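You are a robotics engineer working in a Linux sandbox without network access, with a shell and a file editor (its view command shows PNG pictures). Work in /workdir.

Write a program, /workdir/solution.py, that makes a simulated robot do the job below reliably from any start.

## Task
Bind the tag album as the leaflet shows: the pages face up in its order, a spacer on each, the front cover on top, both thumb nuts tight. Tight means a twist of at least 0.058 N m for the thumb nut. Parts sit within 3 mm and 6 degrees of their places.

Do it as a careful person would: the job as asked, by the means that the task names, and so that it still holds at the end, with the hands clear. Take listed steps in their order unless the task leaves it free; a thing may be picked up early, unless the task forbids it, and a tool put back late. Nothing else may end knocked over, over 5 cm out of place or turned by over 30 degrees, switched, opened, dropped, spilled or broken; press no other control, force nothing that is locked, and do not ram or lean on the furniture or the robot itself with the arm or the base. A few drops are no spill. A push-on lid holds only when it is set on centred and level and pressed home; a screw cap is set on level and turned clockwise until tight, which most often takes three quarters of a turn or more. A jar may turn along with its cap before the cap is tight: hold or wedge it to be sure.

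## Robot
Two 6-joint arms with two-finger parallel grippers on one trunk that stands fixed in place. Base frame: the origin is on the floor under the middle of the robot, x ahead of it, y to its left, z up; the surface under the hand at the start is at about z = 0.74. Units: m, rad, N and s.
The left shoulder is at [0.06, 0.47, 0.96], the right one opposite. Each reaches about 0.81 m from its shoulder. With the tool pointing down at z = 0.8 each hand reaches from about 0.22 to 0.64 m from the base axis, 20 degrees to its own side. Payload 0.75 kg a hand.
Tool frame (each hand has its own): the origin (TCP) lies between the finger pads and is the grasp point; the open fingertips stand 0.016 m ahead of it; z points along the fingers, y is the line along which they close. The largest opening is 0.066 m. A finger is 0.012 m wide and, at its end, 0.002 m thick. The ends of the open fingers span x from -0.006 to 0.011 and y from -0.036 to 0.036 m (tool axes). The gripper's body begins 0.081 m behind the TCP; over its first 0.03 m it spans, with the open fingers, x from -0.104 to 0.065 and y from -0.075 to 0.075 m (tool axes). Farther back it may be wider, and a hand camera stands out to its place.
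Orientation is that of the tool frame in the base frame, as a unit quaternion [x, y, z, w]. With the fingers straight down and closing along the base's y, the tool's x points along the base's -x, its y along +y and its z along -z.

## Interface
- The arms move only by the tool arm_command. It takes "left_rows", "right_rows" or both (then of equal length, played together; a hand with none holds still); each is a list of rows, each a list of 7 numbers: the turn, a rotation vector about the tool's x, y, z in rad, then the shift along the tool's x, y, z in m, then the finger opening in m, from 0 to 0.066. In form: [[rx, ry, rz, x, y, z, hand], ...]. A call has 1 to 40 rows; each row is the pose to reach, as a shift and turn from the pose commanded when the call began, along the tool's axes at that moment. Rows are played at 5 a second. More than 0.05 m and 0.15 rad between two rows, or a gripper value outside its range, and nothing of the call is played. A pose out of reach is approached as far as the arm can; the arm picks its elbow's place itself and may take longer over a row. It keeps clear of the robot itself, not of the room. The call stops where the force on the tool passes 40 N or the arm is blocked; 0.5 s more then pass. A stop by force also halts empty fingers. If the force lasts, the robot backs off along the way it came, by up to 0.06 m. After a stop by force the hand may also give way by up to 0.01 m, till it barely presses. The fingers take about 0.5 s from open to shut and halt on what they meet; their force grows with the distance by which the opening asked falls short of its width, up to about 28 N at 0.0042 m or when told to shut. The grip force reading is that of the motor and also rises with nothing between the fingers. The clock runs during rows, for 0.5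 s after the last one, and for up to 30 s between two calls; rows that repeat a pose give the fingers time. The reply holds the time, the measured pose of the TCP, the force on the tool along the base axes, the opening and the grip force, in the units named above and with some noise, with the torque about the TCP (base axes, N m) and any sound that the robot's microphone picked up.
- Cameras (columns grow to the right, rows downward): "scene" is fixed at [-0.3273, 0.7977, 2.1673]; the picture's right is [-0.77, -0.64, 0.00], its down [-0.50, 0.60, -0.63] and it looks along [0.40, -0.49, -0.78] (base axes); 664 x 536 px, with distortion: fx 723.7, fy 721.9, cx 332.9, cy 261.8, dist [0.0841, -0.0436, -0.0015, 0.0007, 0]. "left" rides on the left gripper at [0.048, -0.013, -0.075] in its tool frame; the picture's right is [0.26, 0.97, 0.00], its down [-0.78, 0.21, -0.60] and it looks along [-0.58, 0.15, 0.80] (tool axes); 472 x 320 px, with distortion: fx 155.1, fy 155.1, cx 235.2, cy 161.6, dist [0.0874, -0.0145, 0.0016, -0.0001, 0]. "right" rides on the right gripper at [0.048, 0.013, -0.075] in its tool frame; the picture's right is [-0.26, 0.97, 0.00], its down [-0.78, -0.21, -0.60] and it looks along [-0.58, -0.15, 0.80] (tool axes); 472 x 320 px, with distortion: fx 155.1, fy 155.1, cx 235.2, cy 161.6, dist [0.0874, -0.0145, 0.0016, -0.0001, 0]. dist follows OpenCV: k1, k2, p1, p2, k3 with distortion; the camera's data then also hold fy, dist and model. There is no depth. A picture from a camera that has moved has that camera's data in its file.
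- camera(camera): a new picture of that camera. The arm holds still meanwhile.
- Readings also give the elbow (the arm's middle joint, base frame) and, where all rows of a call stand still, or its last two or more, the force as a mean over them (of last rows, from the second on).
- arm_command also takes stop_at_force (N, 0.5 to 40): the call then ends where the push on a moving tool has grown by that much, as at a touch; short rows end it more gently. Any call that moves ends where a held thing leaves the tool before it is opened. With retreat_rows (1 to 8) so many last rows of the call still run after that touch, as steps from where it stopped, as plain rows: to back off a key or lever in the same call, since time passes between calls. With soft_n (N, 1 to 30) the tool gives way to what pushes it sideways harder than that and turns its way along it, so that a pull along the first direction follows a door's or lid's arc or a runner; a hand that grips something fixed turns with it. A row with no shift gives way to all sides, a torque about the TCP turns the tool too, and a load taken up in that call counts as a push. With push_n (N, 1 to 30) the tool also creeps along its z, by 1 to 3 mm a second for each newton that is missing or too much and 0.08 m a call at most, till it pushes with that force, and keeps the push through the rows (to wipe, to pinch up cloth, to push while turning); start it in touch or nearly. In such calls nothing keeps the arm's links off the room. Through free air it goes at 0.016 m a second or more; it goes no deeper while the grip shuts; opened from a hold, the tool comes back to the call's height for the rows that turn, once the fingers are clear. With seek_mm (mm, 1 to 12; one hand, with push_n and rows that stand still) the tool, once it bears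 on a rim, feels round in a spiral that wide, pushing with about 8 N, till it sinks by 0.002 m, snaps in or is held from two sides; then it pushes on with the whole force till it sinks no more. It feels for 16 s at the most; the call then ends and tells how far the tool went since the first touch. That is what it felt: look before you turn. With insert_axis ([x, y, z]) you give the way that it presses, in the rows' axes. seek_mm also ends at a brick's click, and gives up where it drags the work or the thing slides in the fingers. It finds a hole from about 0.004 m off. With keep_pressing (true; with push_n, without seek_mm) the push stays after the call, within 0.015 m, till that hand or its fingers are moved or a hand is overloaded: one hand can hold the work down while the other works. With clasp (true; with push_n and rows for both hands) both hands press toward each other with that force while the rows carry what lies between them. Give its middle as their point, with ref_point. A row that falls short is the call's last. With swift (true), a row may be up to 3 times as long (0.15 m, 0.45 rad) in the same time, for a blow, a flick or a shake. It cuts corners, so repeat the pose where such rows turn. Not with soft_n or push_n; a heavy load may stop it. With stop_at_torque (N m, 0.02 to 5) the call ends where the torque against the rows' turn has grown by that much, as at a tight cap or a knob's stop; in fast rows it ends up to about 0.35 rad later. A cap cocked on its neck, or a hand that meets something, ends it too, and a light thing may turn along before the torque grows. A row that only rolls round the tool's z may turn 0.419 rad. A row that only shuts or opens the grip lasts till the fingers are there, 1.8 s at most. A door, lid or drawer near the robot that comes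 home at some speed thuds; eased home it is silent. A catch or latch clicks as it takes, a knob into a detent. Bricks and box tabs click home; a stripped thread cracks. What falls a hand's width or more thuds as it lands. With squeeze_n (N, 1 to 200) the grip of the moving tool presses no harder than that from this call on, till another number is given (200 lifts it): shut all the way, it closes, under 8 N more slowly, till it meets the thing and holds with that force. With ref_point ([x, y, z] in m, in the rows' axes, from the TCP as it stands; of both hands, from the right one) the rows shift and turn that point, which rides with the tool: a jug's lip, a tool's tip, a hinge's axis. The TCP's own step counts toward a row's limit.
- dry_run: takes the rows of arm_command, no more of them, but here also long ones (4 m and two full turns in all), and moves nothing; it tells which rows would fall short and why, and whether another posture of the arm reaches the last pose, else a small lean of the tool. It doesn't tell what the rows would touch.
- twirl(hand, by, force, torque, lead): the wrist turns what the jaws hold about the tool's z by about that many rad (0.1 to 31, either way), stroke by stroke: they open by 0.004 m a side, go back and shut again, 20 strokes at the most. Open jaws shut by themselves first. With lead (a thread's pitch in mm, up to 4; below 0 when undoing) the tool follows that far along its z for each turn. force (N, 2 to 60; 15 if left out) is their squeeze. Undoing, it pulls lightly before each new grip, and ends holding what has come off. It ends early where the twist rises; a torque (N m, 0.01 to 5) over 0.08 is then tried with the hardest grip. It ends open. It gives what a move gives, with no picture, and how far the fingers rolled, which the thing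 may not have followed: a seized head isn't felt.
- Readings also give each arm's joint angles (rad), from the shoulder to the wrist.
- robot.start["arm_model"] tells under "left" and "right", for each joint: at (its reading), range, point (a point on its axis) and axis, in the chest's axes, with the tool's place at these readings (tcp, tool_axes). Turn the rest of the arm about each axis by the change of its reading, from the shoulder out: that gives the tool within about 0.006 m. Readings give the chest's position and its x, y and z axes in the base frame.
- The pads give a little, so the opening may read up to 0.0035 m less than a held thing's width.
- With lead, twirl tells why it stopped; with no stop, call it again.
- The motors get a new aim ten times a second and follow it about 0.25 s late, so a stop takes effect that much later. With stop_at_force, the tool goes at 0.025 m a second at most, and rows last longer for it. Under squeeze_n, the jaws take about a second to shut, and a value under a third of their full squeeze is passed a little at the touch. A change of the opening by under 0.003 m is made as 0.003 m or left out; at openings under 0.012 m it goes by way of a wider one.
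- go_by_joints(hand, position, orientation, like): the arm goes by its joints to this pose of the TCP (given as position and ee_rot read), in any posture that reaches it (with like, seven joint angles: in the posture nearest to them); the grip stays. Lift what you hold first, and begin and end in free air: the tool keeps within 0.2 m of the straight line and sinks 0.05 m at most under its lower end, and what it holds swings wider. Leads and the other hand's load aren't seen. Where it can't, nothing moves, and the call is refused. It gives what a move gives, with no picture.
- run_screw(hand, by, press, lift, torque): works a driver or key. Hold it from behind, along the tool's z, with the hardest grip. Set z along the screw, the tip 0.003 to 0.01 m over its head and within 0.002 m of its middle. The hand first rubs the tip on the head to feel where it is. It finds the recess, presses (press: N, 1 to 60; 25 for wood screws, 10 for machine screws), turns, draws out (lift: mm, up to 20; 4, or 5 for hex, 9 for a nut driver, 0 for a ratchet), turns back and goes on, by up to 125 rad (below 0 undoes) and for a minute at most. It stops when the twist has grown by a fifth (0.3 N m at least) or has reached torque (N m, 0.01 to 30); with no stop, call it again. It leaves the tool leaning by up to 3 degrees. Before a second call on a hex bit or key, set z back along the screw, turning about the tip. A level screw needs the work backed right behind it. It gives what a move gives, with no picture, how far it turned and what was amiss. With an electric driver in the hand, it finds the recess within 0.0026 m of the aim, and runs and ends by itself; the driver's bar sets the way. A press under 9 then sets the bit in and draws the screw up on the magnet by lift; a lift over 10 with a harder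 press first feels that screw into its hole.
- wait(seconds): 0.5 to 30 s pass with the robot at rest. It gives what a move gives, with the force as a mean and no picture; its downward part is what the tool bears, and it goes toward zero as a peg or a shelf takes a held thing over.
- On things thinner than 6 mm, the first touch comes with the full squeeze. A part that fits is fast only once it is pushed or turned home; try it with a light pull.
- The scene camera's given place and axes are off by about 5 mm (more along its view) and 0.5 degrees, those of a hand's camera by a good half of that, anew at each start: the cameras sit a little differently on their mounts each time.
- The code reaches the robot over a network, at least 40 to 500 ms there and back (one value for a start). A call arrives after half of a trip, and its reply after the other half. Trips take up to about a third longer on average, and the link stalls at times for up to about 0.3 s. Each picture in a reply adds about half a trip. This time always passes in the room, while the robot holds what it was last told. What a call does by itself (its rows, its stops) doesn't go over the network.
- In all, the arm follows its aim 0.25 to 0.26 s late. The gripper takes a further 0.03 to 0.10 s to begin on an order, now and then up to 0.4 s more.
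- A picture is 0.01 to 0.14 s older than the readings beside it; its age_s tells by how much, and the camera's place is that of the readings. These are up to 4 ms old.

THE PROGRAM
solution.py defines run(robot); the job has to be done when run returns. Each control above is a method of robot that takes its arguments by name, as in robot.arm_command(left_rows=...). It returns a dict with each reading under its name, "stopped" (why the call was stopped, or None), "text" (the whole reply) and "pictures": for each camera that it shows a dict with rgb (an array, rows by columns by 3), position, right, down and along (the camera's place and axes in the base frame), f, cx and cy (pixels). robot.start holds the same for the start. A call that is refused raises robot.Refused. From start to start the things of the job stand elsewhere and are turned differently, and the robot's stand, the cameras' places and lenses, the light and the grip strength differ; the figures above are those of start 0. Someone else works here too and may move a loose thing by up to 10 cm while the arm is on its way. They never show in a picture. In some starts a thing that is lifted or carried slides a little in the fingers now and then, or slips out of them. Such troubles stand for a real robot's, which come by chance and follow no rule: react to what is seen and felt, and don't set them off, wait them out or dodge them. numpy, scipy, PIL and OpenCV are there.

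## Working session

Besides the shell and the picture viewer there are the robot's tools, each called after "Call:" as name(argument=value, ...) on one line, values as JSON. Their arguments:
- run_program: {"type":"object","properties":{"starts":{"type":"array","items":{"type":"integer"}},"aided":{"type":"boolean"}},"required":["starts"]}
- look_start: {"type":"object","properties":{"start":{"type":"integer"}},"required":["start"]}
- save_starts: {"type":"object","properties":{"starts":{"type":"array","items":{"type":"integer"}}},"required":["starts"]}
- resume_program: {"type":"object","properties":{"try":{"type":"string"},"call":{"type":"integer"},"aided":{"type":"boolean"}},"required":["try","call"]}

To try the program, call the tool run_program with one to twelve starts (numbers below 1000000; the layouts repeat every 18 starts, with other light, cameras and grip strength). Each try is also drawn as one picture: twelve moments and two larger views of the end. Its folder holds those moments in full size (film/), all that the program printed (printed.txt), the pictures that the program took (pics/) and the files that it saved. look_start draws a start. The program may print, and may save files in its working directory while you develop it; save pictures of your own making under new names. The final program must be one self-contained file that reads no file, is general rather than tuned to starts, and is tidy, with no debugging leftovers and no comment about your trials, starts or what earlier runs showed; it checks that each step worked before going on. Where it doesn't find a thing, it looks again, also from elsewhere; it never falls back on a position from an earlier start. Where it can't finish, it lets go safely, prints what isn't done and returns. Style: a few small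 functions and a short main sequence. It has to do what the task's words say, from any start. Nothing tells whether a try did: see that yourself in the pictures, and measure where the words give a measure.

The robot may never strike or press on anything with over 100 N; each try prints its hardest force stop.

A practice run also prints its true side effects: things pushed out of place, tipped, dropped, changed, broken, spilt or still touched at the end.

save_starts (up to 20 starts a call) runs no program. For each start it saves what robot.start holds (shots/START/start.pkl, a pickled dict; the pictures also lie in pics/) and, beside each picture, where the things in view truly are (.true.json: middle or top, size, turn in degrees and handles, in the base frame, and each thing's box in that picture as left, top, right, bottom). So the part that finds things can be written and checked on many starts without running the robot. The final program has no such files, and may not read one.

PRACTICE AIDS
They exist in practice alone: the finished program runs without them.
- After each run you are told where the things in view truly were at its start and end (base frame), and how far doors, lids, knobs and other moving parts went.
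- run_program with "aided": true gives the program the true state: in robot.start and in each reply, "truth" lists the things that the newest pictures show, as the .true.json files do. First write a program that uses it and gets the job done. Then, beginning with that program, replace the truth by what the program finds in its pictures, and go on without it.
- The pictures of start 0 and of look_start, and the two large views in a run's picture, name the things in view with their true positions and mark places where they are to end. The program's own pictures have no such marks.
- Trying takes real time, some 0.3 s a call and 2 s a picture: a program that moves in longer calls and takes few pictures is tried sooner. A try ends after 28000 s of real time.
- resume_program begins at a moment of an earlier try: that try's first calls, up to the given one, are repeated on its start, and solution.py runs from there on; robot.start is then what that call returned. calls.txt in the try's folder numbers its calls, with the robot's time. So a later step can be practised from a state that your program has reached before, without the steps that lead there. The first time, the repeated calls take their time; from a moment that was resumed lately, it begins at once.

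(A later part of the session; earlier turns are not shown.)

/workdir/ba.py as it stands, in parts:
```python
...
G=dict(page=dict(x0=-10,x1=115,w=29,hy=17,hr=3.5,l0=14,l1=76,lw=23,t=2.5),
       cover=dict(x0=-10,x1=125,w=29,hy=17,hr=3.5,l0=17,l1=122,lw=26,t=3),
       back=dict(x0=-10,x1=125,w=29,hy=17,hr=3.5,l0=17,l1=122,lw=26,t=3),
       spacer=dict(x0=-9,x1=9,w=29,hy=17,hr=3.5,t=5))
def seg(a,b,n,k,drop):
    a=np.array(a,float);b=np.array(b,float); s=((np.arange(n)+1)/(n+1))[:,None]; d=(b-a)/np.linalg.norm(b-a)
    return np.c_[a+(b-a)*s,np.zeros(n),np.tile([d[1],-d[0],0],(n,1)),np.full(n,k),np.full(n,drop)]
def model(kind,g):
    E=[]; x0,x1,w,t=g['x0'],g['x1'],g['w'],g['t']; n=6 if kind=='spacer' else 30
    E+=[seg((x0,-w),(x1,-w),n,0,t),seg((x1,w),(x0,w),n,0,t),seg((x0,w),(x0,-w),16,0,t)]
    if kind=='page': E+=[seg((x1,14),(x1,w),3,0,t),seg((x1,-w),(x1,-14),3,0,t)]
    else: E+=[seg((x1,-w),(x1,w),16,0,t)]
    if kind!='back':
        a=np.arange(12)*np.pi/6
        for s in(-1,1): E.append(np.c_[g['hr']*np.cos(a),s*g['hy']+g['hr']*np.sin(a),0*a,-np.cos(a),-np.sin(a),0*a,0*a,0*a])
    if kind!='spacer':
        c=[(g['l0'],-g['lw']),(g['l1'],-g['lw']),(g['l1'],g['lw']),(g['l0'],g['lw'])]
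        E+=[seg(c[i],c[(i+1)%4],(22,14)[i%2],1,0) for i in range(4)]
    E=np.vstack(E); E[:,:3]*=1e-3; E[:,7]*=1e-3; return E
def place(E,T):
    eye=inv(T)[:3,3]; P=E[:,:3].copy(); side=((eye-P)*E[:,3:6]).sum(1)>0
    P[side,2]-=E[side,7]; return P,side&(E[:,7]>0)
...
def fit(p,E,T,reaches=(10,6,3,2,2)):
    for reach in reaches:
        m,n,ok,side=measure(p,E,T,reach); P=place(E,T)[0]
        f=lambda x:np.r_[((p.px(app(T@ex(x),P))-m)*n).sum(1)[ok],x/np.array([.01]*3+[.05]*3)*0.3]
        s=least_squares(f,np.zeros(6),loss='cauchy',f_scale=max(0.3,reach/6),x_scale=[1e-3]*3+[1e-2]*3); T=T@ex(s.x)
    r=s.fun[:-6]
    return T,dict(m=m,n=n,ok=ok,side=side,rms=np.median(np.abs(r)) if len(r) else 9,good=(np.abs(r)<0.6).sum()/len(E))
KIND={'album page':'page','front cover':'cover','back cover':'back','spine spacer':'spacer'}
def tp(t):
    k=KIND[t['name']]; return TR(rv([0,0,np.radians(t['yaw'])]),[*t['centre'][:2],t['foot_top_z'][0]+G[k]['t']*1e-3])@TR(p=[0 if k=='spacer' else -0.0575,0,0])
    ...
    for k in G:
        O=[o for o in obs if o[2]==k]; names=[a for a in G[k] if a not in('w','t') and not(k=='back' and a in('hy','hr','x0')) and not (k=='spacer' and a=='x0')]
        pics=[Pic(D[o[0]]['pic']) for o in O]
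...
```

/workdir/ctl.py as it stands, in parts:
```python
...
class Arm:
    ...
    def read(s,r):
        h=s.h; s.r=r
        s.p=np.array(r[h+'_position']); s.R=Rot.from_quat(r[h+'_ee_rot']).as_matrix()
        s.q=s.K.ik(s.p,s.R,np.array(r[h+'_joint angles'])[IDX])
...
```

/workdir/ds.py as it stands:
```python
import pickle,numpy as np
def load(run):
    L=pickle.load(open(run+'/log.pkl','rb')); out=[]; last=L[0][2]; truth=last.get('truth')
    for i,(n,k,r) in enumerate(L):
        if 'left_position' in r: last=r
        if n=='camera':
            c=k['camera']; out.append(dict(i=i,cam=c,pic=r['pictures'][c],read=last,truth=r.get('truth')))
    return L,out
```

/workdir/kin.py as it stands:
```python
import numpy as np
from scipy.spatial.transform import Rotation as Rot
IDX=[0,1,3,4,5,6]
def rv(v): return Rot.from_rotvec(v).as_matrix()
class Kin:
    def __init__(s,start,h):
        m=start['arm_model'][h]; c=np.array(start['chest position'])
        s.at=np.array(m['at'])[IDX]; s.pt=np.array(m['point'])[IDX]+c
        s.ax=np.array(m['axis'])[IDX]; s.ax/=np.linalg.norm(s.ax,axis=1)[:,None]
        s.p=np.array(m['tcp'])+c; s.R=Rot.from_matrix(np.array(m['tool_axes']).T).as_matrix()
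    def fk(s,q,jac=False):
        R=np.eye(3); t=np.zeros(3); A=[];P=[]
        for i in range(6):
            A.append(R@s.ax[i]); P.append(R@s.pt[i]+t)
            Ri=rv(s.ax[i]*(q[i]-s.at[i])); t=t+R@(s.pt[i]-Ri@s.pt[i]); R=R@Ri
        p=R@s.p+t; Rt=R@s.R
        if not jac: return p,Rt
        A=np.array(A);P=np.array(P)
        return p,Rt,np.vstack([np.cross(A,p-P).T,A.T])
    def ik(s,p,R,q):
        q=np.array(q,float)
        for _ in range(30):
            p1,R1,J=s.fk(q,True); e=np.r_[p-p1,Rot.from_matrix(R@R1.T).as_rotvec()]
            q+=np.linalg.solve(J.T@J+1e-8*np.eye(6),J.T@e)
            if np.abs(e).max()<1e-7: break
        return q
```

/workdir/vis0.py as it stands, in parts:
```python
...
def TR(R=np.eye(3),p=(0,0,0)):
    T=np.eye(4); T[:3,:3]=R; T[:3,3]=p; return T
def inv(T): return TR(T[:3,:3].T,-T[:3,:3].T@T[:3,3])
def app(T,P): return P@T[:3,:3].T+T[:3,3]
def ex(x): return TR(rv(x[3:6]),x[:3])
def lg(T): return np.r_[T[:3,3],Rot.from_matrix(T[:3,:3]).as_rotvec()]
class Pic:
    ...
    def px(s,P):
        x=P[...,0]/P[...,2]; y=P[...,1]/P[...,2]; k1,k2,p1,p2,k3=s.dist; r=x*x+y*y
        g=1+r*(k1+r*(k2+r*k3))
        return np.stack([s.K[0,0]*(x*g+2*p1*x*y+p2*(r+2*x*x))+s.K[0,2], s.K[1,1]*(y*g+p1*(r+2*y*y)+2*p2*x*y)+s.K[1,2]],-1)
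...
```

View /workdir/v/a.png

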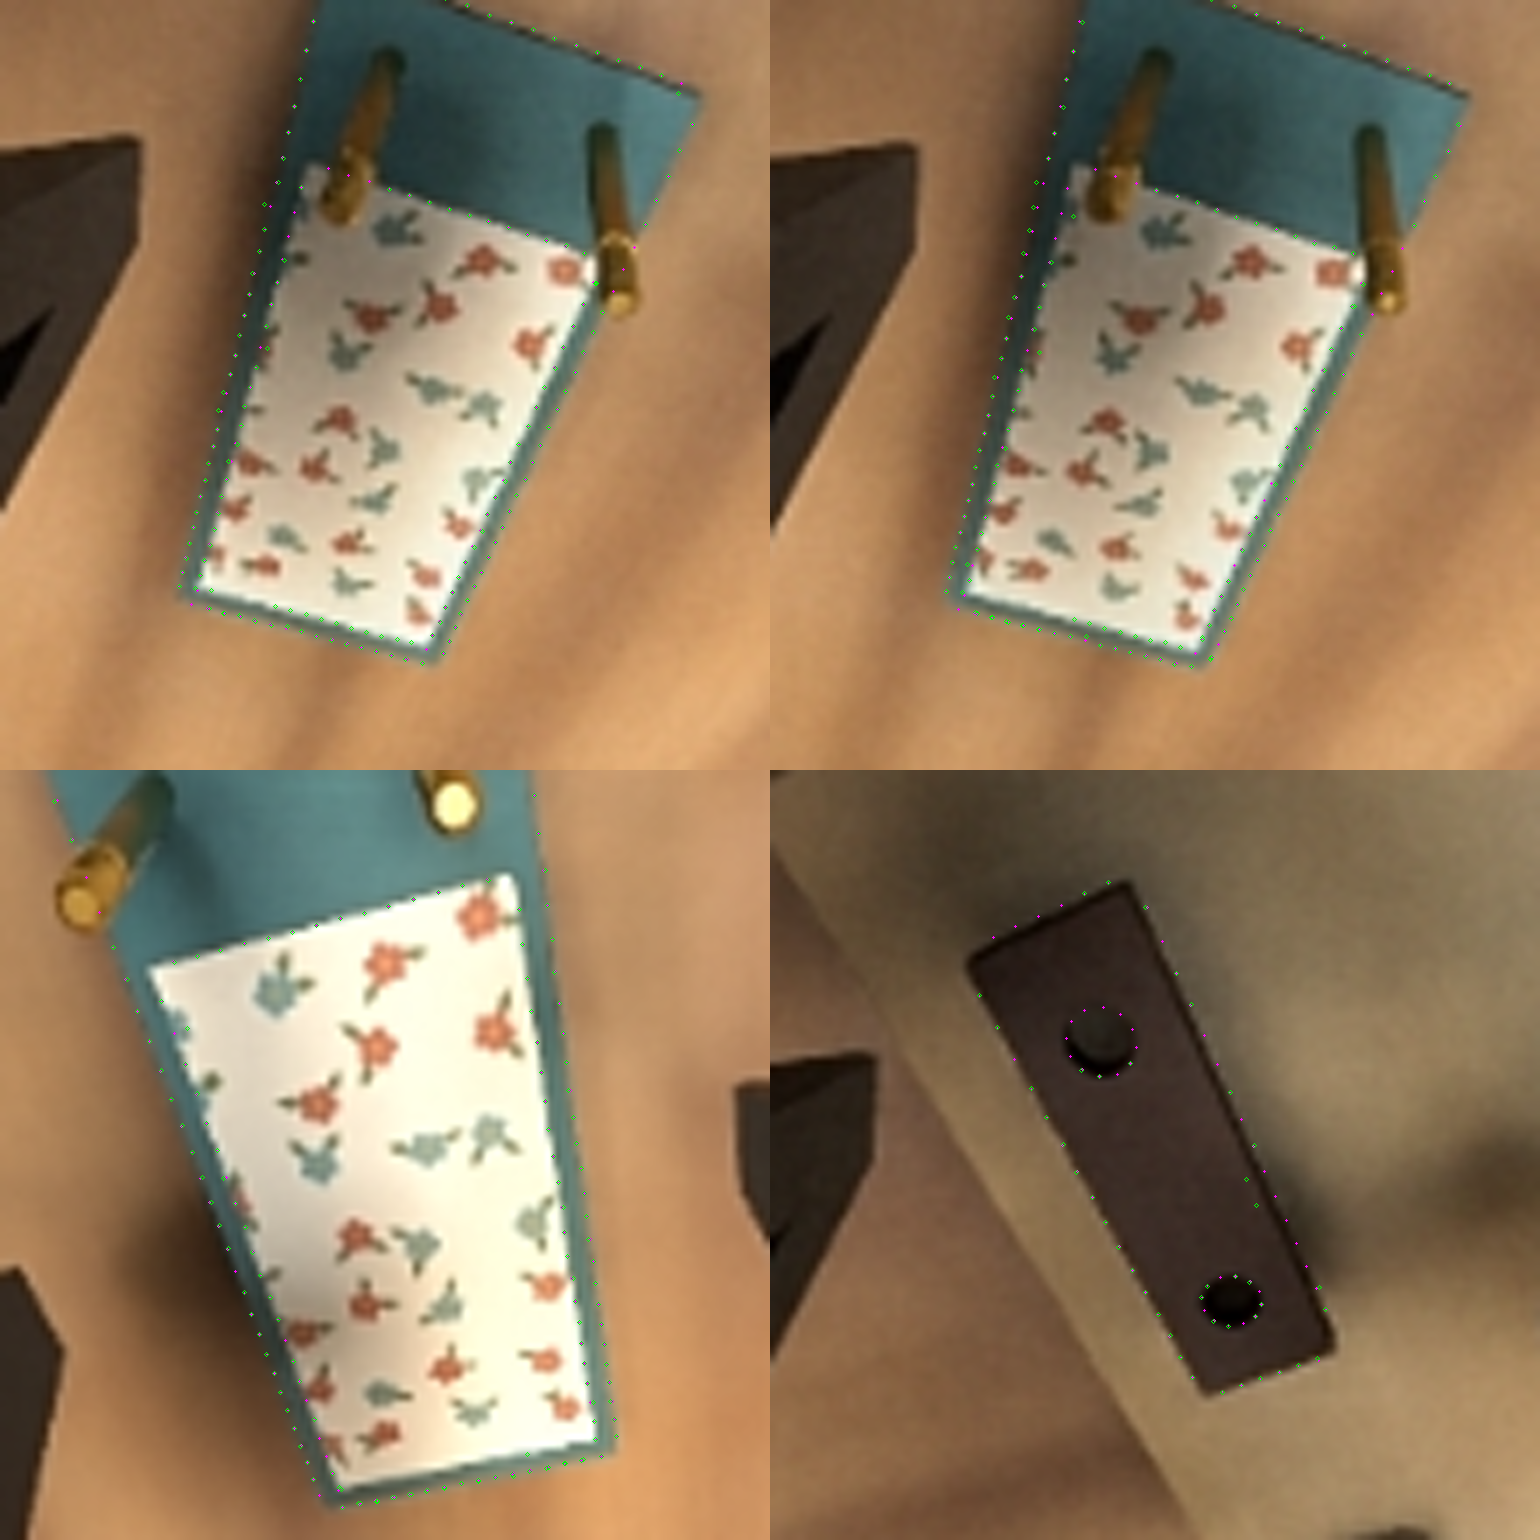

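```bash
cd /workdir; python3 - <<'E'
import re
s=open('ba.py').read()
s=s.replace("    else: E+=[seg((x1,-w),(x1,w),16,0,t)]","    elif kind=='spacer': E+=[seg((x1,-w),(x1,w),16,0,t)]")
s=s.replace("E+=[seg((x0,-w),(x1,-w),n,0,t),seg((x1,w),(x0,w),n,0,t),","xe=x1 if kind in('page','spacer') else 18; n=n if kind in('page','spacer') else 10\n    E+=[seg((x0,-w),(xe,-w),n,0,t),seg((xe,w),(x0,w),n,0,t),")
s=s.replace("l0=17,l1=122,lw=26,t=3),\n       spacer","l0=19,l1=121,lw=25,t=3),\n       spacer")
s=s.replace("if a not in('w','t') and","if a not in('w','t') and not(k in('back','cover') and a=='x1') and")
open('ba.py','w').write(s)
E
python3 ba.py | tail -5
cat > t5.py <<'E'
from ba import *
from kin import Kin,IDX
G,obs=pickle.load(open('ba.pkl','rb')); L,D=load('runs/004_start4'); TT=[t for t in L[0][2]['truth'] if t['name'] in KIND]
for o in sorted(obs,key=lambda o:o[0]):
    if o[2]=='spacer': continue
    d=D[o[0]]; h=d['cam']; p=Pic(d['pic']); tool=TR(Rot.from_quat(d['read'][h+'_ee_rot']).as_matrix(),d['read'][h+'_position'])
    Tc=tp(TT[o[1]])@inv(o[3]); e=lg(inv(tool)@Tc@inv(p.T)@tool)
    print(o[0],h[0],o[2][:4],o[1],np.round(np.array(d['read'][h+'_joint angles'])[IDX],2),'dp',e[:3]*1e3,'dr',np.degrees(e[3:]),round(o[4]['good'],2))
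print(lg(inv(tool)@p.T))
E
python3 t5.py
```

```text
70
page 25 {'x0': -10.27, 'x1': 115.92, 'w': 29.0, 'hy': 17.1, 'hr': 3.45, 'l0': 14.01, 'l1': 76.2, 'lw': 23.22, 't': 2.5} 0.08281862116389735 0.9101123595505618
cover 5 {'x0': -10.36, 'x1': 125.0, 'w': 29.0, 'hy': 17.05, 'hr': 3.61, 'l0': 17.09, 'l1': 122.03, 'lw': 26.25, 't': 3.0} 0.10157408661027267 0.9090909090909091
back 36 {'x0': -10.0, 'x1': 125.0, 'w': 29.0, 'hy': 17.0, 'hr': 3.5, 'l0': 19.32, 'l1': 121.15, 'lw': 24.85, 't': 3.0} 0.07745569989572668 0.9027777777777778
spacer 4 {'x0': -8.94, 'x1': 8.94, 'w': 29.0, 'hy': 16.9, 'hr': 3.53, 't': 5.0} 0.1029799066277021 0.6029411764705882
0 l page 5 [ 0.49 -0.06  2.4   0.    0.78 -1.08] dp [ 3.2  -2.2  -2.53] dr [ 2.39 -1.07 -4.93] 0.97
1 l page 5 [ 0.49  0.15  2.44 -0.    0.56 -1.08] dp [ 5.33 -2.48 -2.28] dr [ 1.74 -0.92 -5.44] 0.76
2 l page 5 [ 0.58  0.18  2.38 -0.    0.59 -0.99] dp [ 5.73 -2.37 -1.77] dr [ 1.63 -0.65 -5.39] 0.9
3 l page 5 [ 0.65  0.14  2.33 -0.    0.66 -0.22] dp [ 5.62 -0.47 -1.11] dr [ 1.51 -0.59 -4.81] 0.87
4 l page 5 [0.68 0.11 2.39 0.   0.64 0.61] dp [ 2.51  1.41 -0.92] dr [ 0.64  1.35 -4.96] 0.7
5 l page 9 [ 0.35  0.23  2.05  0.    0.87 -1.22] dp [ 3.28 -2.33 -2.35] dr [ 1.88 -1.87 -4.79] 0.94
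6 l page 9 [ 0.35  0.34  2.09  0.    0.71 -1.22] dp [ 4.8  -2.04 -1.69] dr [ 1.82 -1.76 -5.04] 0.89
7 l page 9 [ 0.43  0.36  2.04 -0.01  0.73 -1.13] dp [ 4.78 -2.14 -1.36] dr [ 1.46 -1.39 -5.05] 0.96
8 l page 9 [ 0.48  0.34  2.    0.    0.79 -0.39] dp [ 5.03 -0.93 -1.07] dr [ 1.81 -0.89 -4.63] 0.87
9 l page 9 [ 0.51  0.31  2.08 -0.    0.76  0.43] dp [ 2.7   1.12 -1.26] dr [ 1.55  1.33 -4.6 ] 0.7
10 l page 1 [ 0.27  0.48  1.63  0.    1.04 -1.3 ] dp [ 3.59 -1.75 -3.06] dr [ 2.08 -2.09 -4.25] 0.97
11 l page 1 [ 0.28  0.57  1.68 -0.01  0.9  -1.29] dp [ 4.89 -1.86 -2.03] dr [ 2.1  -2.06 -4.59] 0.9
12 l page 1 [ 0.34  0.6   1.62  0.    0.93 -1.23] dp [ 4.6  -1.9  -1.57] dr [ 1.75 -1.93 -4.5 ] 0.98
13 l page 1 [ 0.38  0.57  1.59 -0.    0.97 -0.5 ] dp [ 4.11 -1.02 -1.61] dr [ 2.11 -0.91 -4.29] 0.93
14 l page 1 [0.4  0.53 1.67 0.   0.94 0.34] dp [ 2.86  0.68 -1.18] dr [ 2.21  0.82 -4.11] 0.8
22 l back 0 [ 0.95  0.73  1.24  0.    1.18 -0.6 ] dp [ 3.99  0.5  27.15] dr [ 2.44 -7.97 -3.95] 0.5
23 l back 0 [ 0.96  0.76  1.18  0.    1.2  -0.59] dp [ 6.35  4.79 26.41] dr [ 4.57 -8.36 -1.76] 0.51
24 l back 0 [ 0.96  0.73  1.23 -0.    1.18 -0.6 ] dp [ 4.05  4.72 28.41] dr [ 4.62 -8.23 -1.85] 0.48
44 l back 0 [ 0.98  0.78  1.12 -0.    1.23  0.02] dp [ 4.08 -0.65  0.04] dr [ 0.08  1.6  -3.76] 0.81
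45 l back 0 [0.98 0.79 1.12 0.   1.23 0.62] dp [ 1.29  0.36 -0.11] dr [-1.06  2.28 -3.79] 0.78
46 l back 0 [ 0.98  0.78  1.12 -0.    1.25  1.22] dp [-7.13  2.31 -2.74] dr [-0.57  6.42 -2.84] 0.82
47 l back 0 [0.98 0.79 1.12 0.01 1.22 1.82] dp [-3.71 -1.83 -0.69] dr [-3.32  1.62 -3.59] 0.77
48 l back 0 [ 0.98  0.78  1.12 -0.01  1.24  2.42] dp [-3.08 -3.75 -0.13] dr [-3.26 -0.29 -3.39] 0.72
49 r page 3 [0.66 0.08 2.26 0.   0.8  2.17] dp [-0.9   2.38 -0.32] dr [ 0.1  -1.22 -2.66] 0.99
50 r page 3 [0.66 0.22 2.3  0.   0.62 2.16] dp [0.21 1.55 0.07] dr [ 0.06 -1.07 -2.87] 0.99
51 r page 3 [0.58 0.18 2.37 0.   0.59 2.07] dp [0.14 1.24 0.63] dr [ 0.33 -0.95 -2.97] 0.94
52 r page 3 [0.51 0.12 2.39 0.01 0.63 2.7 ] dp [0.47 1.78 0.43] dr [-0.34 -1.41 -2.95] 0.81
53 r page 3 [ 0.55  0.07  2.45 -0.01  0.62  0.56] dp [1.14 0.03 0.85] dr [ 1.02 -0.83 -3.27] 0.66
54 r page 7 [0.51 0.31 1.92 0.01 0.93 2.01] dp [-1.07  1.03 -0.47] dr [-0.32 -1.21 -2.45] 1.0
55 r page 7 [ 0.52  0.41  1.96 -0.    0.77  2.02] dp [ 0.28  1.11 -0.04] dr [-0.   -1.27 -2.76] 0.99
56 r page 7 [0.44 0.39 2.01 0.01 0.74 1.94] dp [0.06 0.92 0.37] dr [ 0.51 -1.22 -2.73] 0.99
57 r page 7 [ 0.39  0.34  2.03 -0.    0.78  2.59] dp [0.68 1.73 0.11] dr [-0.39 -1.81 -2.78] 0.91
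58 r page 7 [ 0.42  0.29  2.1  -0.    0.75  0.42] dp [0.99 0.16 0.85] dr [ 1.24 -0.47 -3.13] 0.66
59 r cove 11 [0.43 0.57 1.48 0.   1.1  1.93] dp [1.24 2.04 0.67] dr [ 0.18 -2.51 -2.22] 0.96
60 r cove 11 [ 0.42  0.65  1.52 -0.    0.97  1.92] dp [0.9  1.5  0.35] dr [ 0.09 -2.09 -2.51] 0.91
61 r cove 11 [0.37 0.63 1.57 0.   0.94 1.87] dp [0.94 1.26 0.15] dr [ 0.56 -1.92 -2.48] 1.0
62 r cove 11 [ 0.32  0.58  1.59 -0.    0.97  2.53] dp [-0.27  1.88  1.68] dr [ 0.37 -0.4  -2.14] 0.69
63 r cove 11 [0.34 0.54 1.68 0.01 0.92 0.34] dp [-2.72  2.5   0.05] dr [ 2.53  4.8  -2.4 ] 0.5
72 r back 0 [ 1.02  1.    0.72 -0.    1.43  2.58] dp [-3.11  2.7   3.08] dr [-1.06  0.04 -1.42] 0.91
73 r back 0 [1.01 0.93 0.85 0.   1.36 2.57] dp [-3.04  2.63  3.71] dr [-0.84  0.2  -1.63] 0.91
74 r back 0 [ 1.    0.89  0.92 -0.    1.33  2.55] dp [-3.27  3.01  4.06] dr [-0.65  0.29 -1.66] 0.94
75 r back 0 [1.02 0.93 0.83 0.   1.37 2.57] dp [-3.67  3.14  3.45] dr [-0.86  0.26 -1.56] 0.94
76 r back 0 [ 1.02  0.98  0.75 -0.    1.41  2.57] dp [-2.94  3.46  3.58] dr [-0.6  -0.02 -1.47] 0.92
77 r back 0 [1.01 1.03 0.65 0.   1.46 2.56] dp [-3.24  3.08  3.79] dr [-0.58 -0.04 -1.25] 0.9
78 r back 0 [ 1.02  0.99  0.74 -0.    1.41  2.57] dp [-2.94  2.8   3.34] dr [-0.89  0.04 -1.48] 0.88
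79 r back 0 [1.04 0.96 0.79 0.   1.39 2.6 ] dp [-2.99  2.29  3.58] dr [-1.42  0.05 -1.57] 0.88
80 r back 0 [ 1.02  0.98  0.74 -0.    1.41  2.57] dp [-3.38  2.83  3.28] dr [-1.03  0.06 -1.44] 0.91
81 r back 0 [1.02 0.98 0.73 0.01 1.44 2.57] dp [-3.62  2.15  3.54] dr [-1.29  0.17 -1.42] 0.92
82 r back 0 [ 1.02  0.98  0.75 -0.    1.41  2.58] dp [-3.06  2.68  2.66] dr [-1.07  0.11 -1.49] 0.91
83 r back 0 [1.02 0.97 0.79 0.02 1.37 2.57] dp [-2.98  2.55  3.5 ] dr [-1.    0.02 -1.58] 0.92
84 r back 0 [1.02 0.98 0.74 0.   1.41 2.58] dp [-3.29  3.4   3.45] dr [-0.66  0.08 -1.42] 0.92
85 r back 0 [ 1.03  1.02  0.67 -0.02  1.48  2.58] dp [-2.91  2.77  3.24] dr [-1.09 -0.03 -1.35] 0.94
86 r back 0 [1.02 1.   0.74 0.01 1.42 2.58] dp [-3.06  3.16  3.48] dr [-0.65 -0.03 -1.46] 0.92
87 r back 0 [1.01 1.   0.7  0.03 1.44 2.57] dp [-3.56  2.97  3.23] dr [-0.89  0.14 -1.4 ] 0.91
88 r back 0 [ 1.03  1.    0.74 -0.    1.42  2.57] dp [-2.88  2.96  3.54] dr [-0.75 -0.05 -1.47] 0.92
89 r back 0 [ 1.03  0.97  0.77 -0.03  1.39  2.59] dp [-3.09  2.34  3.16] dr [-1.12  0.07 -1.47] 0.9
90 r back 0 [1.02 0.97 0.75 0.   1.4  2.57] dp [-3.39  3.45  3.54] dr [-0.56  0.06 -1.5 ] 0.89
91 r back 0 [ 1.02  0.99  0.73 -0.    1.42  2.53] dp [-3.43  2.17  3.3 ] dr [-1.09  0.05 -1.41] 0.91
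92 r back 0 [1.02 0.99 0.75 0.   1.41 2.58] dp [-2.78  3.05  3.43] dr [-0.81 -0.   -1.48] 0.92
93 r back 0 [ 1.02  0.99  0.73 -0.    1.42  2.63] dp [-3.34  2.62  3.27] dr [-1.11  0.18 -1.39] 0.92
94 r back 0 [1.02 0.99 0.74 0.   1.41 2.58] dp [-2.96  3.01  3.52] dr [-0.78  0.02 -1.49] 0.92
95 r back 0 [ 1.    0.86  1.   -0.01  1.29  1.94] dp [-2.26 -1.59  4.45] dr [-2.27 -1.25 -1.93] 0.83
96 r back 0 [0.99 0.85 0.99 0.01 1.29 1.34] dp [-3.52  2.96  0.73] dr [ 2.71 -0.13 -1.65] 0.9
97 r back 0 [ 1.    0.86  1.   -0.01  1.29  0.75] dp [-4.94 -1.07  0.39] dr [ 1.62  2.37 -1.63] 0.75
98 r back 0 [0.99 0.86 0.98 0.01 1.3  0.14] dp [-2.52 -7.9   0.58] dr [-1.98  2.95 -1.76] 0.84
99 r back 0 [ 1.    0.86  1.   -0.    1.29 -0.45] dp [-0.4   7.    7.13] dr [ 6.91  0.48 -1.86] 0.84
[ 0.05  0.01 -0.07 -0.45 -0.59  1.76]
```

```bash
cd /workdir; cat > t6.py <<'E'
from ba import *
from kin import Kin,IDX
import sys
G,obs=pickle.load(open('ba.pkl','rb')); L,D=load('runs/004_start4'); TT=[t for t in L[0][2]['truth'] if t['name'] in KIND]
G['page'].update(x0=-10,x1=116,hy=17,hr=3.5,l0=14,l1=76,lw=23.1); G['back'].update(l0=19.2,l1=121.1,lw=24.9);G['cover'].update(x0=-10,hy=17,hr=3.5,l0=17,l1=122,lw=26.1)
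EM={k:model(k,G[k]) for k in G}
for h in('left','right'):
    K=Kin(L[0][2],h); J=[j for j,d in enumerate(D) if d['cam']==h]; pics={j:Pic(D[j]['pic']) for j in J}
    mount=np.mean([lg(inv(TR(Rot.from_quat(D[j]['read'][h+'_ee_rot']).as_matrix(),D[j]['read'][h+'_position']))@pics[j].T) for j in J],0); M=ex(mount)
    print(h,'mount',np.round(mount,4).tolist())
    Q={}
    for j in J:
        t=pics[j].T@inv(M); Q[j]=K.ik(t[:3,3],t[:3,:3],np.array(D[j]['read'][h+'_joint angles'])[IDX])
    def cam(x,j):
        q=Q[j]; a1=q[1]; a2=q[1]+q[2]; a3=a2+q[4]
        r1=0.3*np.sin(a1)+0.06*np.cos(a1); r2=0.3*np.sin(a2); r3=0.2*np.sin(a3)
        dq=x[:6].copy(); dq[1]+=x[6]*(r1+0.6*r2+0.25*r3-0.35); dq[2]+=x[7]*(r2+0.4*r3-0.25); dq[4]+=x[8]*r3
        p,R=K.fk(q+dq); return ex(np.r_[0,0,x[15],x[16],x[17],0])@TR(R,p)@M@ex(x[9:15])
    NP=18; sig=np.r_[[.03]*5,.08,.05,.05,.05,[.002]*3,[.005]*3,float(sys.argv[1])*np.array([.003,.003,.003])+1e-6]
    ids=sorted({o[1] for o in obs if o[0] in pics and o[2]!='spacer'})
    x=np.zeros(NP+3*len(ids)); x[5]={'left':0.07,'right':-0.04}[h]
    ob=lambda x,i:(lambda l:tp(TT[i])@ex(np.r_[l[0],l[1],0,0,0,l[2]]))(x[NP+3*ids.index(i):][:3])
    O=[o for o in obs if o[0] in pics and o[2]!='spacer' and o[4]['good']>0.85]
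    sig=np.r_[sig,np.tile([0.0005,0.0005,0.005],len(ids))]
    for it in range(3):
        def f(x):
            return np.concatenate([((pics[o[0]].px(app(inv(cam(x,o[0]))@ob(x,o[1]),place(EM[o[2]],o[3])[0]))-o[4]['m'])*o[4]['n']).sum(1)*o[4]['ok'] for o in O]+[x/sig*0.7])
        s=least_squares(f,x,loss='cauchy',f_scale=(2,.5,.5)[it],x_scale=sig,max_nfev=15); x=s.x
        O=[]
        for j in J:
            for i in ids:
                T=inv(cam(x,j))@ob(x,i); k=KIND[TT[i]['name']]
                if np.linalg.norm(T[:3,3])>0.21 or T[2,3]<0.05: continue
                T,info=fit(pics[j],EM[k],T,(3,2))
                if info['good']>0.6: O.append((j,i,k,T,info))
    print('dq deg',np.degrees(x[:6]),'sag',x[6:9]*1e3,'cam',x[9:12]*1e3,np.degrees(x[12:15]),'base',x[15:18]*1e3,'obj',x[NP:]*1e3)
    R=np.array([lg(inv(ob(x,o[1]))@cam(x,o[0])@o[3]) for o in O])*np.r_[[1e3]*3,[57.3]*3]
    print(len(O),'std',R.std(0),'px',np.median(np.abs(s.fun[s.fun!=0])))
    if len(sys.argv)>2:
      for o,r in zip(O,R):
        if o[2]=='back': print(o[0],o[2],r,round(o[4]['good'],2))
E
python3 t6.py 0; python3 t6.py 1 v
```

```text
left mount [0.0487, -0.013, -0.0737, -0.5437, -0.4182, 1.2656]
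dq deg [-1.22  0.2  -0.39  2.96  1.89  1.85] sag [ 13.35 -15.76  80.97] cam [-2.   -2.12 -1.92] [-0.28  0.17  0.1 ] base [-0.  0. -0.] obj [ 0.15 -4.21  9.17 -0.22 -4.87  4.62  1.42 -4.19  2.85  0.46 -4.54  4.35]
44 std [0.25 0.35 0.85 0.74 0.97 0.22] px 0.20439005548369968
right mount [0.0478, 0.0132, -0.0746, -0.4479, -0.582, 1.7607]
dq deg [ 0.37 -0.41  0.03 -2.02  0.78 -0.76] sag [ 48.74 -31.29  22.  ] cam [ 1.38 -3.18  2.81] [-0.07 -0.11 -0.41] base [-0. -0. -0.] obj [ 2.72  0.18  2.44  2.44 -0.14  2.11  2.61 -0.34  1.6   3.38 -0.96  2.24]
50 std [0.81 0.63 0.86 0.87 0.98 0.2 ] px 0.20395697199610263
left mount [0.0487, -0.013, -0.0737, -0.5437, -0.4182, 1.2656]
dq deg [-1.38  0.76 -0.92  2.88  1.64  1.88] sag [-28.91 -10.87  73.31] cam [-1.27 -2.33 -1.87] [-0.39 -0.06 -0.03] base [1.13 6.95 1.31] obj [ 7.08  0.07 11.98  4.68 -0.24  6.51  7.24 -0.35  3.97  5.75 -0.27  6.17]
44 std [0.2  0.32 1.03 0.79 1.05 0.24] px 0.2035834459554057
21 back [ 0.31  0.36 -1.35 -0.85 -1.34 -0.23] 0.88
22 back [ 0.16  0.29 -1.27 -0.94 -1.41 -0.14] 0.87
23 back [ 0.44  0.28 -1.43 -1.66 -1.58 -0.3 ] 0.87
24 back [ 0.28  0.42 -1.01 -0.89 -1.35 -0.16] 0.84
25 back [ 0.19  0.19 -1.17 -0.87 -1.26 -0.09] 0.85
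26 back [ 0.14  0.18 -1.44 -0.35 -1.34  0.03] 0.89
27 back [ 0.07  0.01 -0.76 -0.56 -1.08 -0.01] 0.82
28 back [ 0.3   0.24 -0.92 -1.28 -1.17 -0.2 ] 0.79
29 back [-0.25  0.14 -0.92 -0.75 -1.07 -0.03] 0.82
30 back [-0.3   0.19 -0.52 -0.87 -1.23  0.02] 0.82
31 back [ 0.08  0.2  -1.3  -1.28 -1.09 -0.11] 0.87
32 back [ 0.06  0.33 -1.06 -1.42 -1.27 -0.13] 0.85
33 back [ 0.37  0.4  -1.79 -1.12 -1.4  -0.2 ] 0.81
34 back [ 0.12  0.04 -1.25 -0.34 -1.1  -0.06] 0.86
35 back [ 0.23  0.5  -1.43 -1.09 -1.38 -0.17] 0.83
36 back [ 0.15  0.26 -1.14 -1.18 -1.1  -0.08] 0.86
37 back [ 0.36  0.56 -1.98 -1.14 -1.53 -0.31] 0.78
38 back [ 0.59  0.25 -1.61 -0.84 -1.37 -0.24] 0.85
39 back [-0.08  0.01 -0.75 -0.96 -0.96 -0.04] 0.84
40 back [ 0.01 -0.09 -0.9  -1.11 -1.09 -0.09] 0.86
41 back [-0.05 -0.01 -0.68 -0.98 -1.07 -0.06] 0.84
42 back [ 0.45  0.4  -1.53 -0.54 -1.36 -0.15] 0.84
43 back [-0.01 -0.04 -1.11 -0.65 -1.14 -0.02] 0.89
44 back [ 0.2  -0.57  0.27  1.08  1.78  0.51] 0.76
45 back [ 0.06 -0.38 -0.21 -1.39 -1.56 -0.19] 0.78
46 back [-0.19 -0.13 -1.83  2.95  1.57  0.64] 0.83
47 back [ 0.53 -0.18 -0.76  0.59 -0.33 -0.02] 0.76
48 back [ 0.31 -0.   -0.26  0.3   0.09  0.03] 0.73
right mount [0.0478, 0.0132, -0.0746, -0.4479, -0.582, 1.7607]
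dq deg [ 0.12 -0.03 -0.24 -1.93  0.85 -1.12] sag [ 21.12 -26.86 -20.8 ] cam [ 1.45 -0.62 -0.06] [ 0.02 -0.22 -0.14] base [-4.31 -4.63 -3.05] obj [-0.08 -0.04 -0.85 -0.46 -1.52 -2.95  0.08 -1.57 -2.39  1.31 -2.06 -2.56]
50 std [0.54 0.39 0.8  0.85 0.95 0.15] px 0.18917975817643715
72 back [-0.08 -0.1  -0.81  0.38 -1.76  0.1 ] 0.91
73 back [ 0.07  0.25 -0.31  0.86 -1.8   0.03] 0.92
74 back [ 0.08  0.09  0.43 -0.17  1.43  0.05] 0.85
75 back [-0.26 -0.26 -0.4   1.02 -1.82  0.08] 0.92
76 back [-0.03 -0.26 -0.23  0.95 -1.66  0.09] 0.91
77 back [-0.11  0.02 -0.12  1.03 -1.67  0.2 ] 0.9
78 back [-0.07  0.   -0.49  0.78 -1.71  0.09] 0.89
79 back [-0.06 -0.03 -0.23 -0.23 -1.72 -0.  ] 0.88
80 back [-0.18 -0.27 -0.52  0.61 -1.76  0.11] 0.89
81 back [-0.09  0.08 -0.39  0.3  -1.87  0.09] 0.89
82 back [ 0.05 -0.15 -1.08  0.55 -1.74  0.07] 0.91
83 back [-0.02  0.06 -0.34  0.68 -1.71  0.06] 0.92
84 back [-0.07 -0.26 -0.34  0.96 -1.74  0.13] 0.91
85 back [-0.01 -0.18 -0.48  0.43 -1.66  0.07] 0.94
86 back [-0.23  0.01 -0.34  0.86 -1.64  0.09] 0.92
87 back [-0.07 -0.16 -0.62  0.86 -1.79  0.13] 0.91
88 back [-0.15  0.08 -0.25  0.78 -1.63  0.07] 0.92
89 back [-0.11  0.16 -0.53  0.32 -1.73  0.06] 0.89
90 back [-0.17 -0.13 -0.26  0.9  -1.73  0.06] 0.9
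91 back [-0.15  0.2  -0.6   0.19 -1.82  0.09] 0.91
92 back [ 0.07 -0.1  -0.43  0.59 -1.71  0.1 ] 0.92
93 back [-0.18  0.05 -0.47  0.4  -1.75  0.11] 0.9
94 back [-0.03  0.   -0.26  0.72 -1.68  0.07] 0.92
95 back [ 0.13 -0.06 -0.66  1.11  1.    0.13] 0.78
96 back [ 0.1  -0.15 -0.93  2.04  0.91  0.17] 0.9
97 back [-0.36 -0.04 -1.91  3.03  0.46  0.32] 0.75
98 back [-1.58  0.31 -3.57  4.36 -0.93  0.04] 0.84
99 back [-1.88  0.12 -2.87  2.73 -1.78 -0.13] 0.9
```

```bash
cd /workdir; cat > t7.py <<'E'
from ba import *
import ba
G,obs=pickle.load(open('ba.pkl','rb')); L,D=load('runs/004_start4')
# edge profile shape of the label's near edge, to see blur / sharpening / gamma
for j0 in (2,7,51,56,61):
    o=[o for o in obs if o[0]==j0][0]; p=Pic(D[j0]['pic']); g=G[o[2]]
    for nm,x,sgn in(('label',g['l0'],1),):
        y=np.linspace(-15,-5,60)*1e-3
        A=p.px(app(o[3],np.c_[0*y+x*1e-3,y,0*y])); d=A[-1]-A[0]; d/=np.linalg.norm(d); n=np.array([d[1],-d[0]])
        if (p.px(app(o[3],np.array([x*1e-3+1e-3,-0.01,0])))-A[30])@n<0: n=-n
        U=np.stack(np.meshgrid(np.arange(472),np.arange(320)),-1); s=(U-A[0])@d; t=(U-A[0])@n
        m=(s>0)&(s<np.linalg.norm(A[-1]-A[0]))&(np.abs(t)<4)
        b=np.round(t[m]*2).astype(int); ch=0
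        print(j0,[int(p.im[m][b==k][:,ch].mean()) for k in range(-7,8) if (b==k).any()], 'noise',p.im[m][b<-4].std(0))
E
python3 t7.py
python3 - <<'E'
import cv2,pickle,numpy as np
rows=[]
for k in range(3):
    r=[]
    for s in range(k*6,k*6+6):
        im=cv2.imread(f'/workdir/shots/{s}/pics/000_left.png')[20:200,170:400]; r.append(cv2.resize(im,None,fx=1.4,fy=1.4,interpolation=cv2.INTER_CUBIC))
    rows.append(np.hstack(r))
    r=[]
    for s in range(k*6,k*6+6):
        im=cv2.imread(f'/workdir/shots/{s}/pics/000_right.png')[40:220,90:320]; r.append(cv2.resize(im,None,fx=1.4,fy=1.4,interpolation=cv2.INTER_CUBIC))
    rows.append(np.hstack(r))
cv2.imwrite('/workdir/v/a.png',np.vstack(rows))
E
```

```text
2 [69, 69, 70, 69, 69, 72, 80, 104, 133, 143, 144, 147, 142, 145, 144] noise [4.44 5.43 4.6 ]
7 [108, 109, 108, 106, 106, 106, 109, 143, 183, 189, 186, 185, 184, 183, 182] noise [ 8.56  7.66 11.14]
51 [222, 219, 221, 217, 220, 214, 215, 219, 234, 238, 237, 233, 232, 232, 233] noise [9.06 8.8  5.01]
56 [132, 135, 133, 136, 134, 137, 144, 164, 205, 227, 228, 231, 229, 231, 230] noise [9.06 9.28 9.62]
61 [98, 98, 99, 99, 99, 100, 112, 165, 231, 253, 255, 255, 254, 254, 254] noise [0.89 1.14 0.98]
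```

View /workdir/v/a.png

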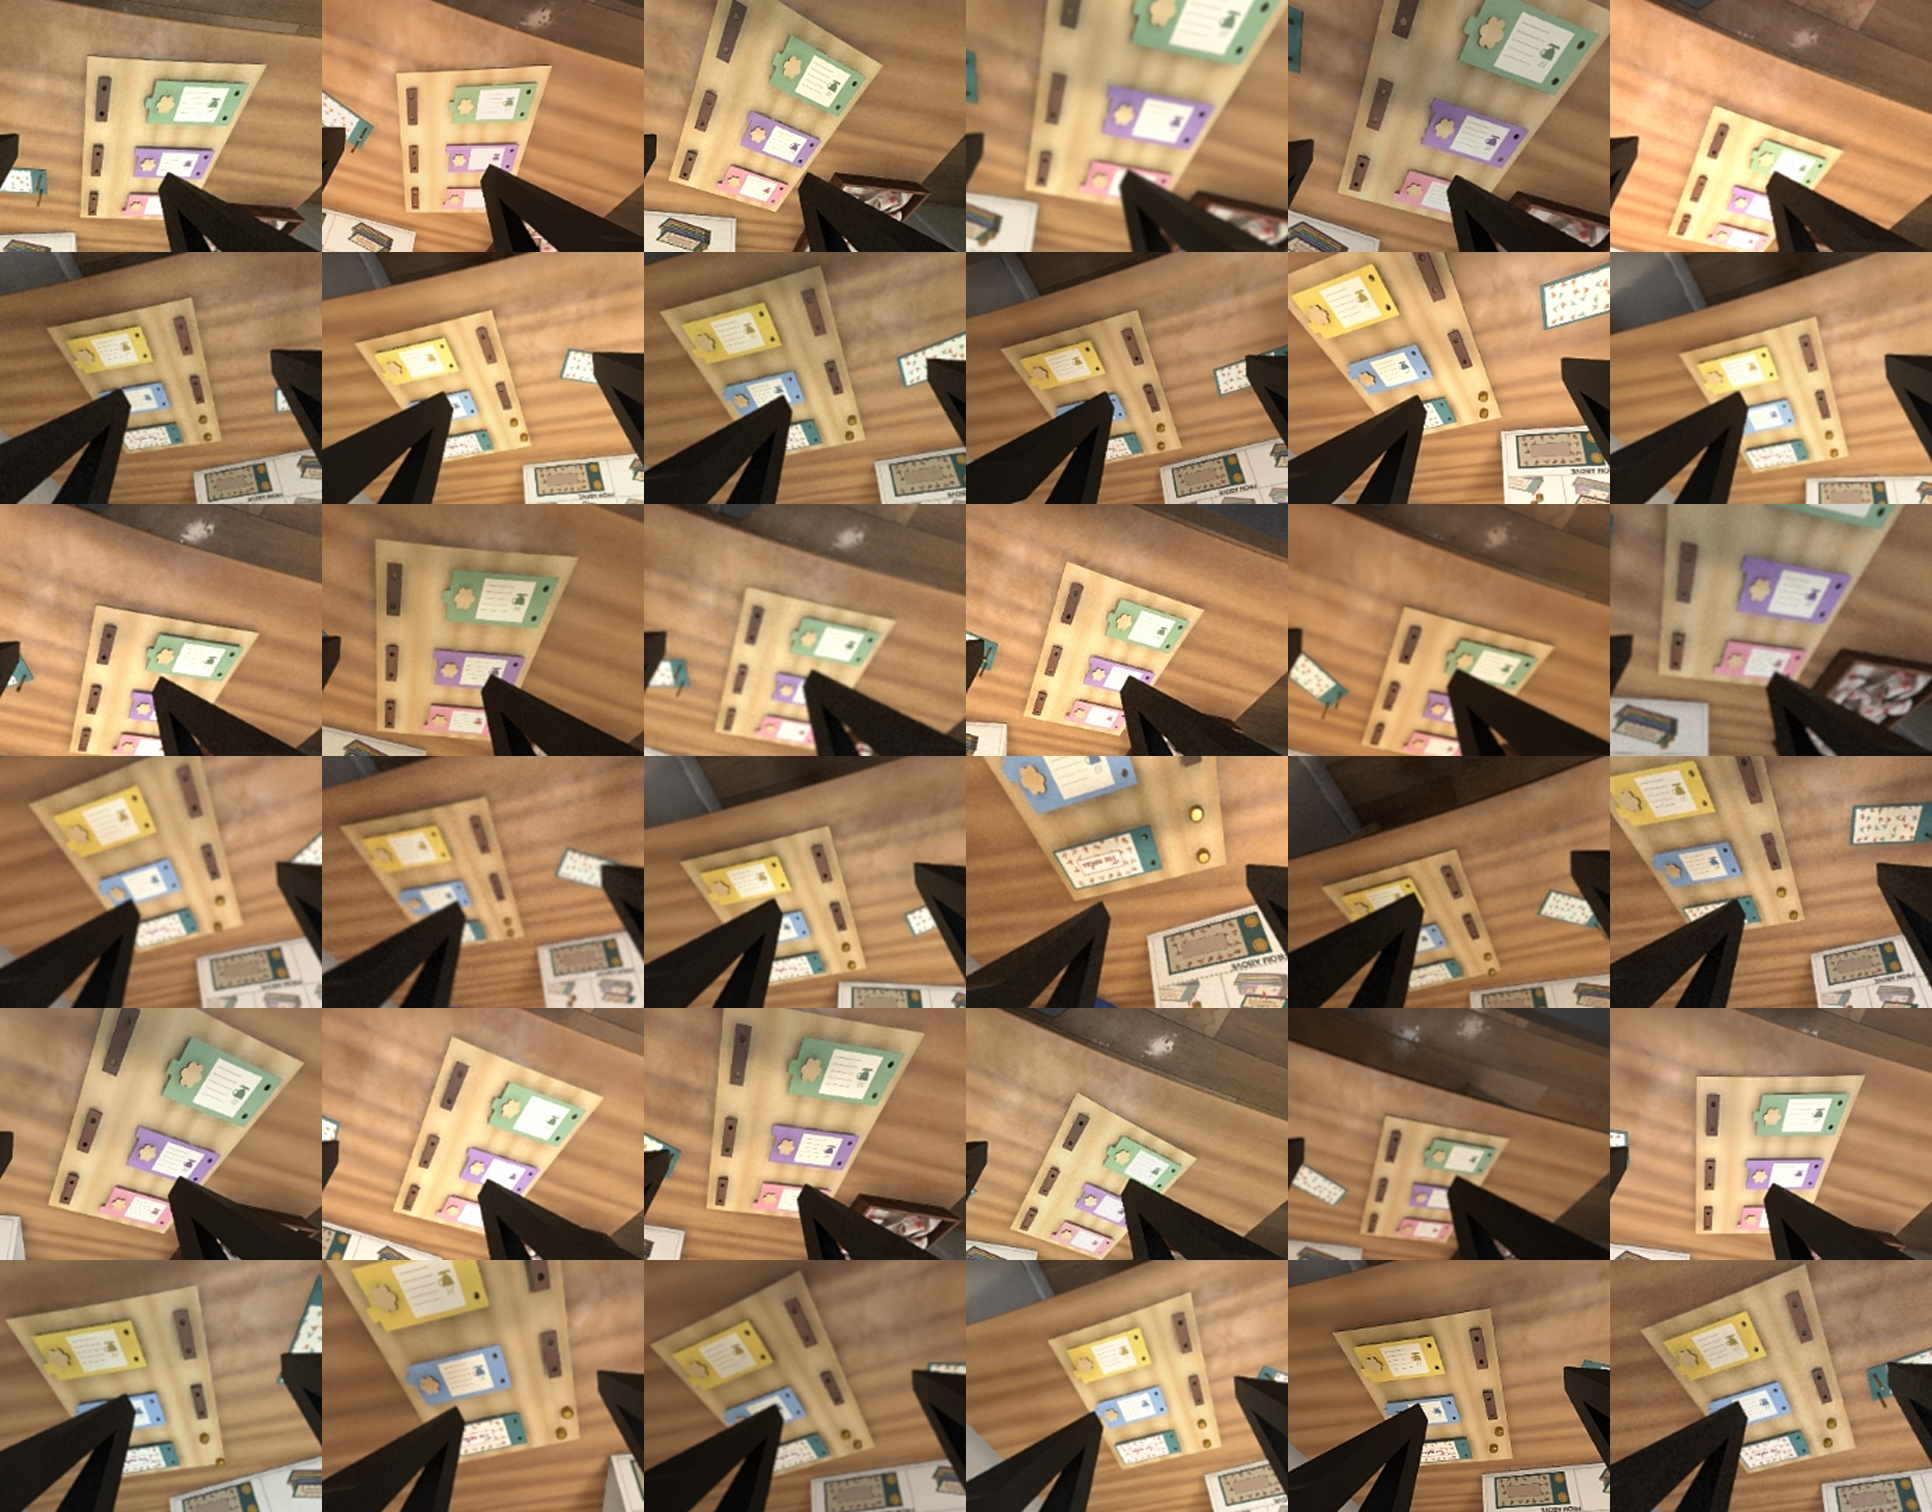

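```bash
cd /workdir; cat > t8.py <<'E'
from ba import *
for s in range(18):
    d=pickle.load(open(f'shots/{s}/start.pkl','rb'))
    o=''
    for h in('left','right'):
        p=Pic(d['pictures'][h]); tool=TR(Rot.from_quat(d[h+'_ee_rot']).as_matrix(),d[h+'_position']); M=inv(tool)@p.T
        o+=f" {h[0]} f{p.K[0,0]:.0f} {p.K[0,2]:.0f},{p.K[1,2]:.0f} k{p.dist[0]:.2f} {p.rgb.shape[1]} at{np.round(M[:3,3]*1e3).astype(int)} along{M[:3,2]} tcp{np.round(tool[:3,3],2)}"
    print(s,o)
cols={}
for s in range(18):
    d=pickle.load(open(f'shots/{s}/start.pkl','rb')); p=Pic(d['pictures']['scene'])
    TT=[t for t in json.load(open(f'shots/{s}/pics/000_scene.true.json'))['things'] if t['name'] in KIND] if (json:=__import__('json')) else 0
E
python3 t8.py
```

```text
0  l f155 235,162 k0.09 472 at[ 49 -13 -74] along[-0.58  0.15  0.8 ] tcp[0.33 0.14 1.02] r f155 235,162 k0.09 472 at[ 48  12 -75] along[-0.58 -0.15  0.8 ] tcp[ 0.32 -0.16  1.05]
1  l f155 235,162 k0.09 472 at[ 48 -13 -74] along[-0.58  0.15  0.8 ] tcp[0.3  0.18 1.08] r f155 235,162 k0.09 472 at[ 48  13 -75] along[-0.58 -0.15  0.8 ] tcp[ 0.28 -0.08  1.06]
2  l f155 235,162 k0.09 472 at[ 47 -12 -74] along[-0.58  0.15  0.8 ] tcp[0.35 0.22 1.04] r f155 235,162 k0.09 472 at[ 49  13 -75] along[-0.58 -0.15  0.8 ] tcp[ 0.34 -0.1   1.03]
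3  l f155 235,162 k0.09 472 at[ 48 -12 -74] along[-0.58  0.15  0.8 ] tcp[0.41 0.22 0.98] r f155 235,162 k0.09 472 at[ 48  12 -75] along[-0.58 -0.15  0.8 ] tcp[ 0.28 -0.07  1.05]
4  l f155 235,162 k0.09 472 at[ 49 -12 -74] along[-0.58  0.15  0.8 ] tcp[0.38 0.16 0.98] r f155 235,162 k0.09 472 at[ 48  13 -75] along[-0.58 -0.15  0.8 ] tcp[ 0.33 -0.13  1.02]
5  l f155 235,162 k0.09 472 at[ 49 -13 -74] along[-0.58  0.16  0.8 ] tcp[0.33 0.12 1.03] r f155 235,162 k0.09 472 at[ 47  13 -75] along[-0.58 -0.15  0.8 ] tcp[ 0.32 -0.16  1.04]
6  l f155 235,162 k0.09 472 at[ 48 -13 -74] along[-0.58  0.15  0.8 ] tcp[0.35 0.07 0.99] r f155 235,162 k0.09 472 at[ 48  13 -75] along[-0.58 -0.15  0.8 ] tcp[ 0.39 -0.25  1.03]
7  l f155 235,162 k0.09 472 at[ 48 -12 -74] along[-0.57  0.15  0.8 ] tcp[0.36 0.21 1.  ] r f155 235,162 k0.09 472 at[ 48  13 -75] along[-0.58 -0.16  0.8 ] tcp[ 0.28 -0.07  1.07]
8  l f155 235,162 k0.09 472 at[ 48 -13 -74] along[-0.58  0.15  0.8 ] tcp[0.33 0.12 1.04] r f155 235,162 k0.09 472 at[ 49  13 -74] along[-0.58 -0.15  0.8 ] tcp[ 0.32 -0.15  1.02]
9  l f155 235,162 k0.09 472 at[ 48 -13 -74] along[-0.58  0.15  0.8 ] tcp[0.28 0.06 1.05] r f155 235,162 k0.09 472 at[ 49  12 -75] along[-0.58 -0.15  0.8 ] tcp[ 0.46 -0.28  0.98]
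10  l f155 235,162 k0.09 472 at[ 48 -12 -74] along[-0.58  0.15  0.8 ] tcp[0.33 0.14 1.01] r f155 235,162 k0.09 472 at[ 48  13 -75] along[-0.58 -0.15  0.8 ] tcp[ 0.28 -0.07  1.03]
11  l f155 235,162 k0.09 472 at[ 49 -13 -74] along[-0.58  0.15  0.8 ] tcp[0.38 0.16 0.98] r f155 235,162 k0.09 472 at[ 48  13 -74] along[-0.58 -0.15  0.8 ] tcp[ 0.33 -0.12  1.05]
12  l f155 235,162 k0.09 472 at[ 49 -12 -74] along[-0.58  0.15  0.8 ] tcp[0.37 0.2  1.  ] r f155 235,162 k0.09 472 at[ 47  13 -75] along[-0.58 -0.15  0.8 ] tcp[ 0.33 -0.12  0.99]
13  l f155 235,162 k0.09 472 at[ 48 -12 -73] along[-0.58  0.15  0.8 ] tcp[0.34 0.11 1.04] r f155 235,162 k0.09 472 at[ 49  13 -75] along[-0.58 -0.15  0.8 ] tcp[ 0.39 -0.23  0.97]
14  l f155 235,162 k0.09 472 at[ 48 -13 -74] along[-0.58  0.15  0.8 ] tcp[0.37 0.2  1.01] r f155 235,162 k0.09 472 at[ 49  13 -75] along[-0.58 -0.15  0.8 ] tcp[ 0.34 -0.09  1.  ]
15  l f155 235,162 k0.09 472 at[ 47 -13 -74] along[-0.58  0.15  0.8 ] tcp[0.33 0.13 1.03] r f155 235,162 k0.09 472 at[ 49  13 -75] along[-0.57 -0.15  0.8 ] tcp[ 0.36 -0.22  1.06]
16  l f155 235,162 k0.09 472 at[ 48 -13 -74] along[-0.58  0.15  0.8 ] tcp[0.27 0.12 1.07] r f155 235,162 k0.09 472 at[ 49  13 -75] along[-0.57 -0.15  0.8 ] tcp[ 0.34 -0.1   1.02]
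17  l f155 235,162 k0.09 472 at[ 48 -13 -74] along[-0.58  0.16  0.8 ] tcp[0.32 0.15 1.04] r f155 235,162 k0.09 472 at[ 49  13 -75] along[-0.58 -0.15  0.8 ] tcp[ 0.33 -0.13  1.01]
```

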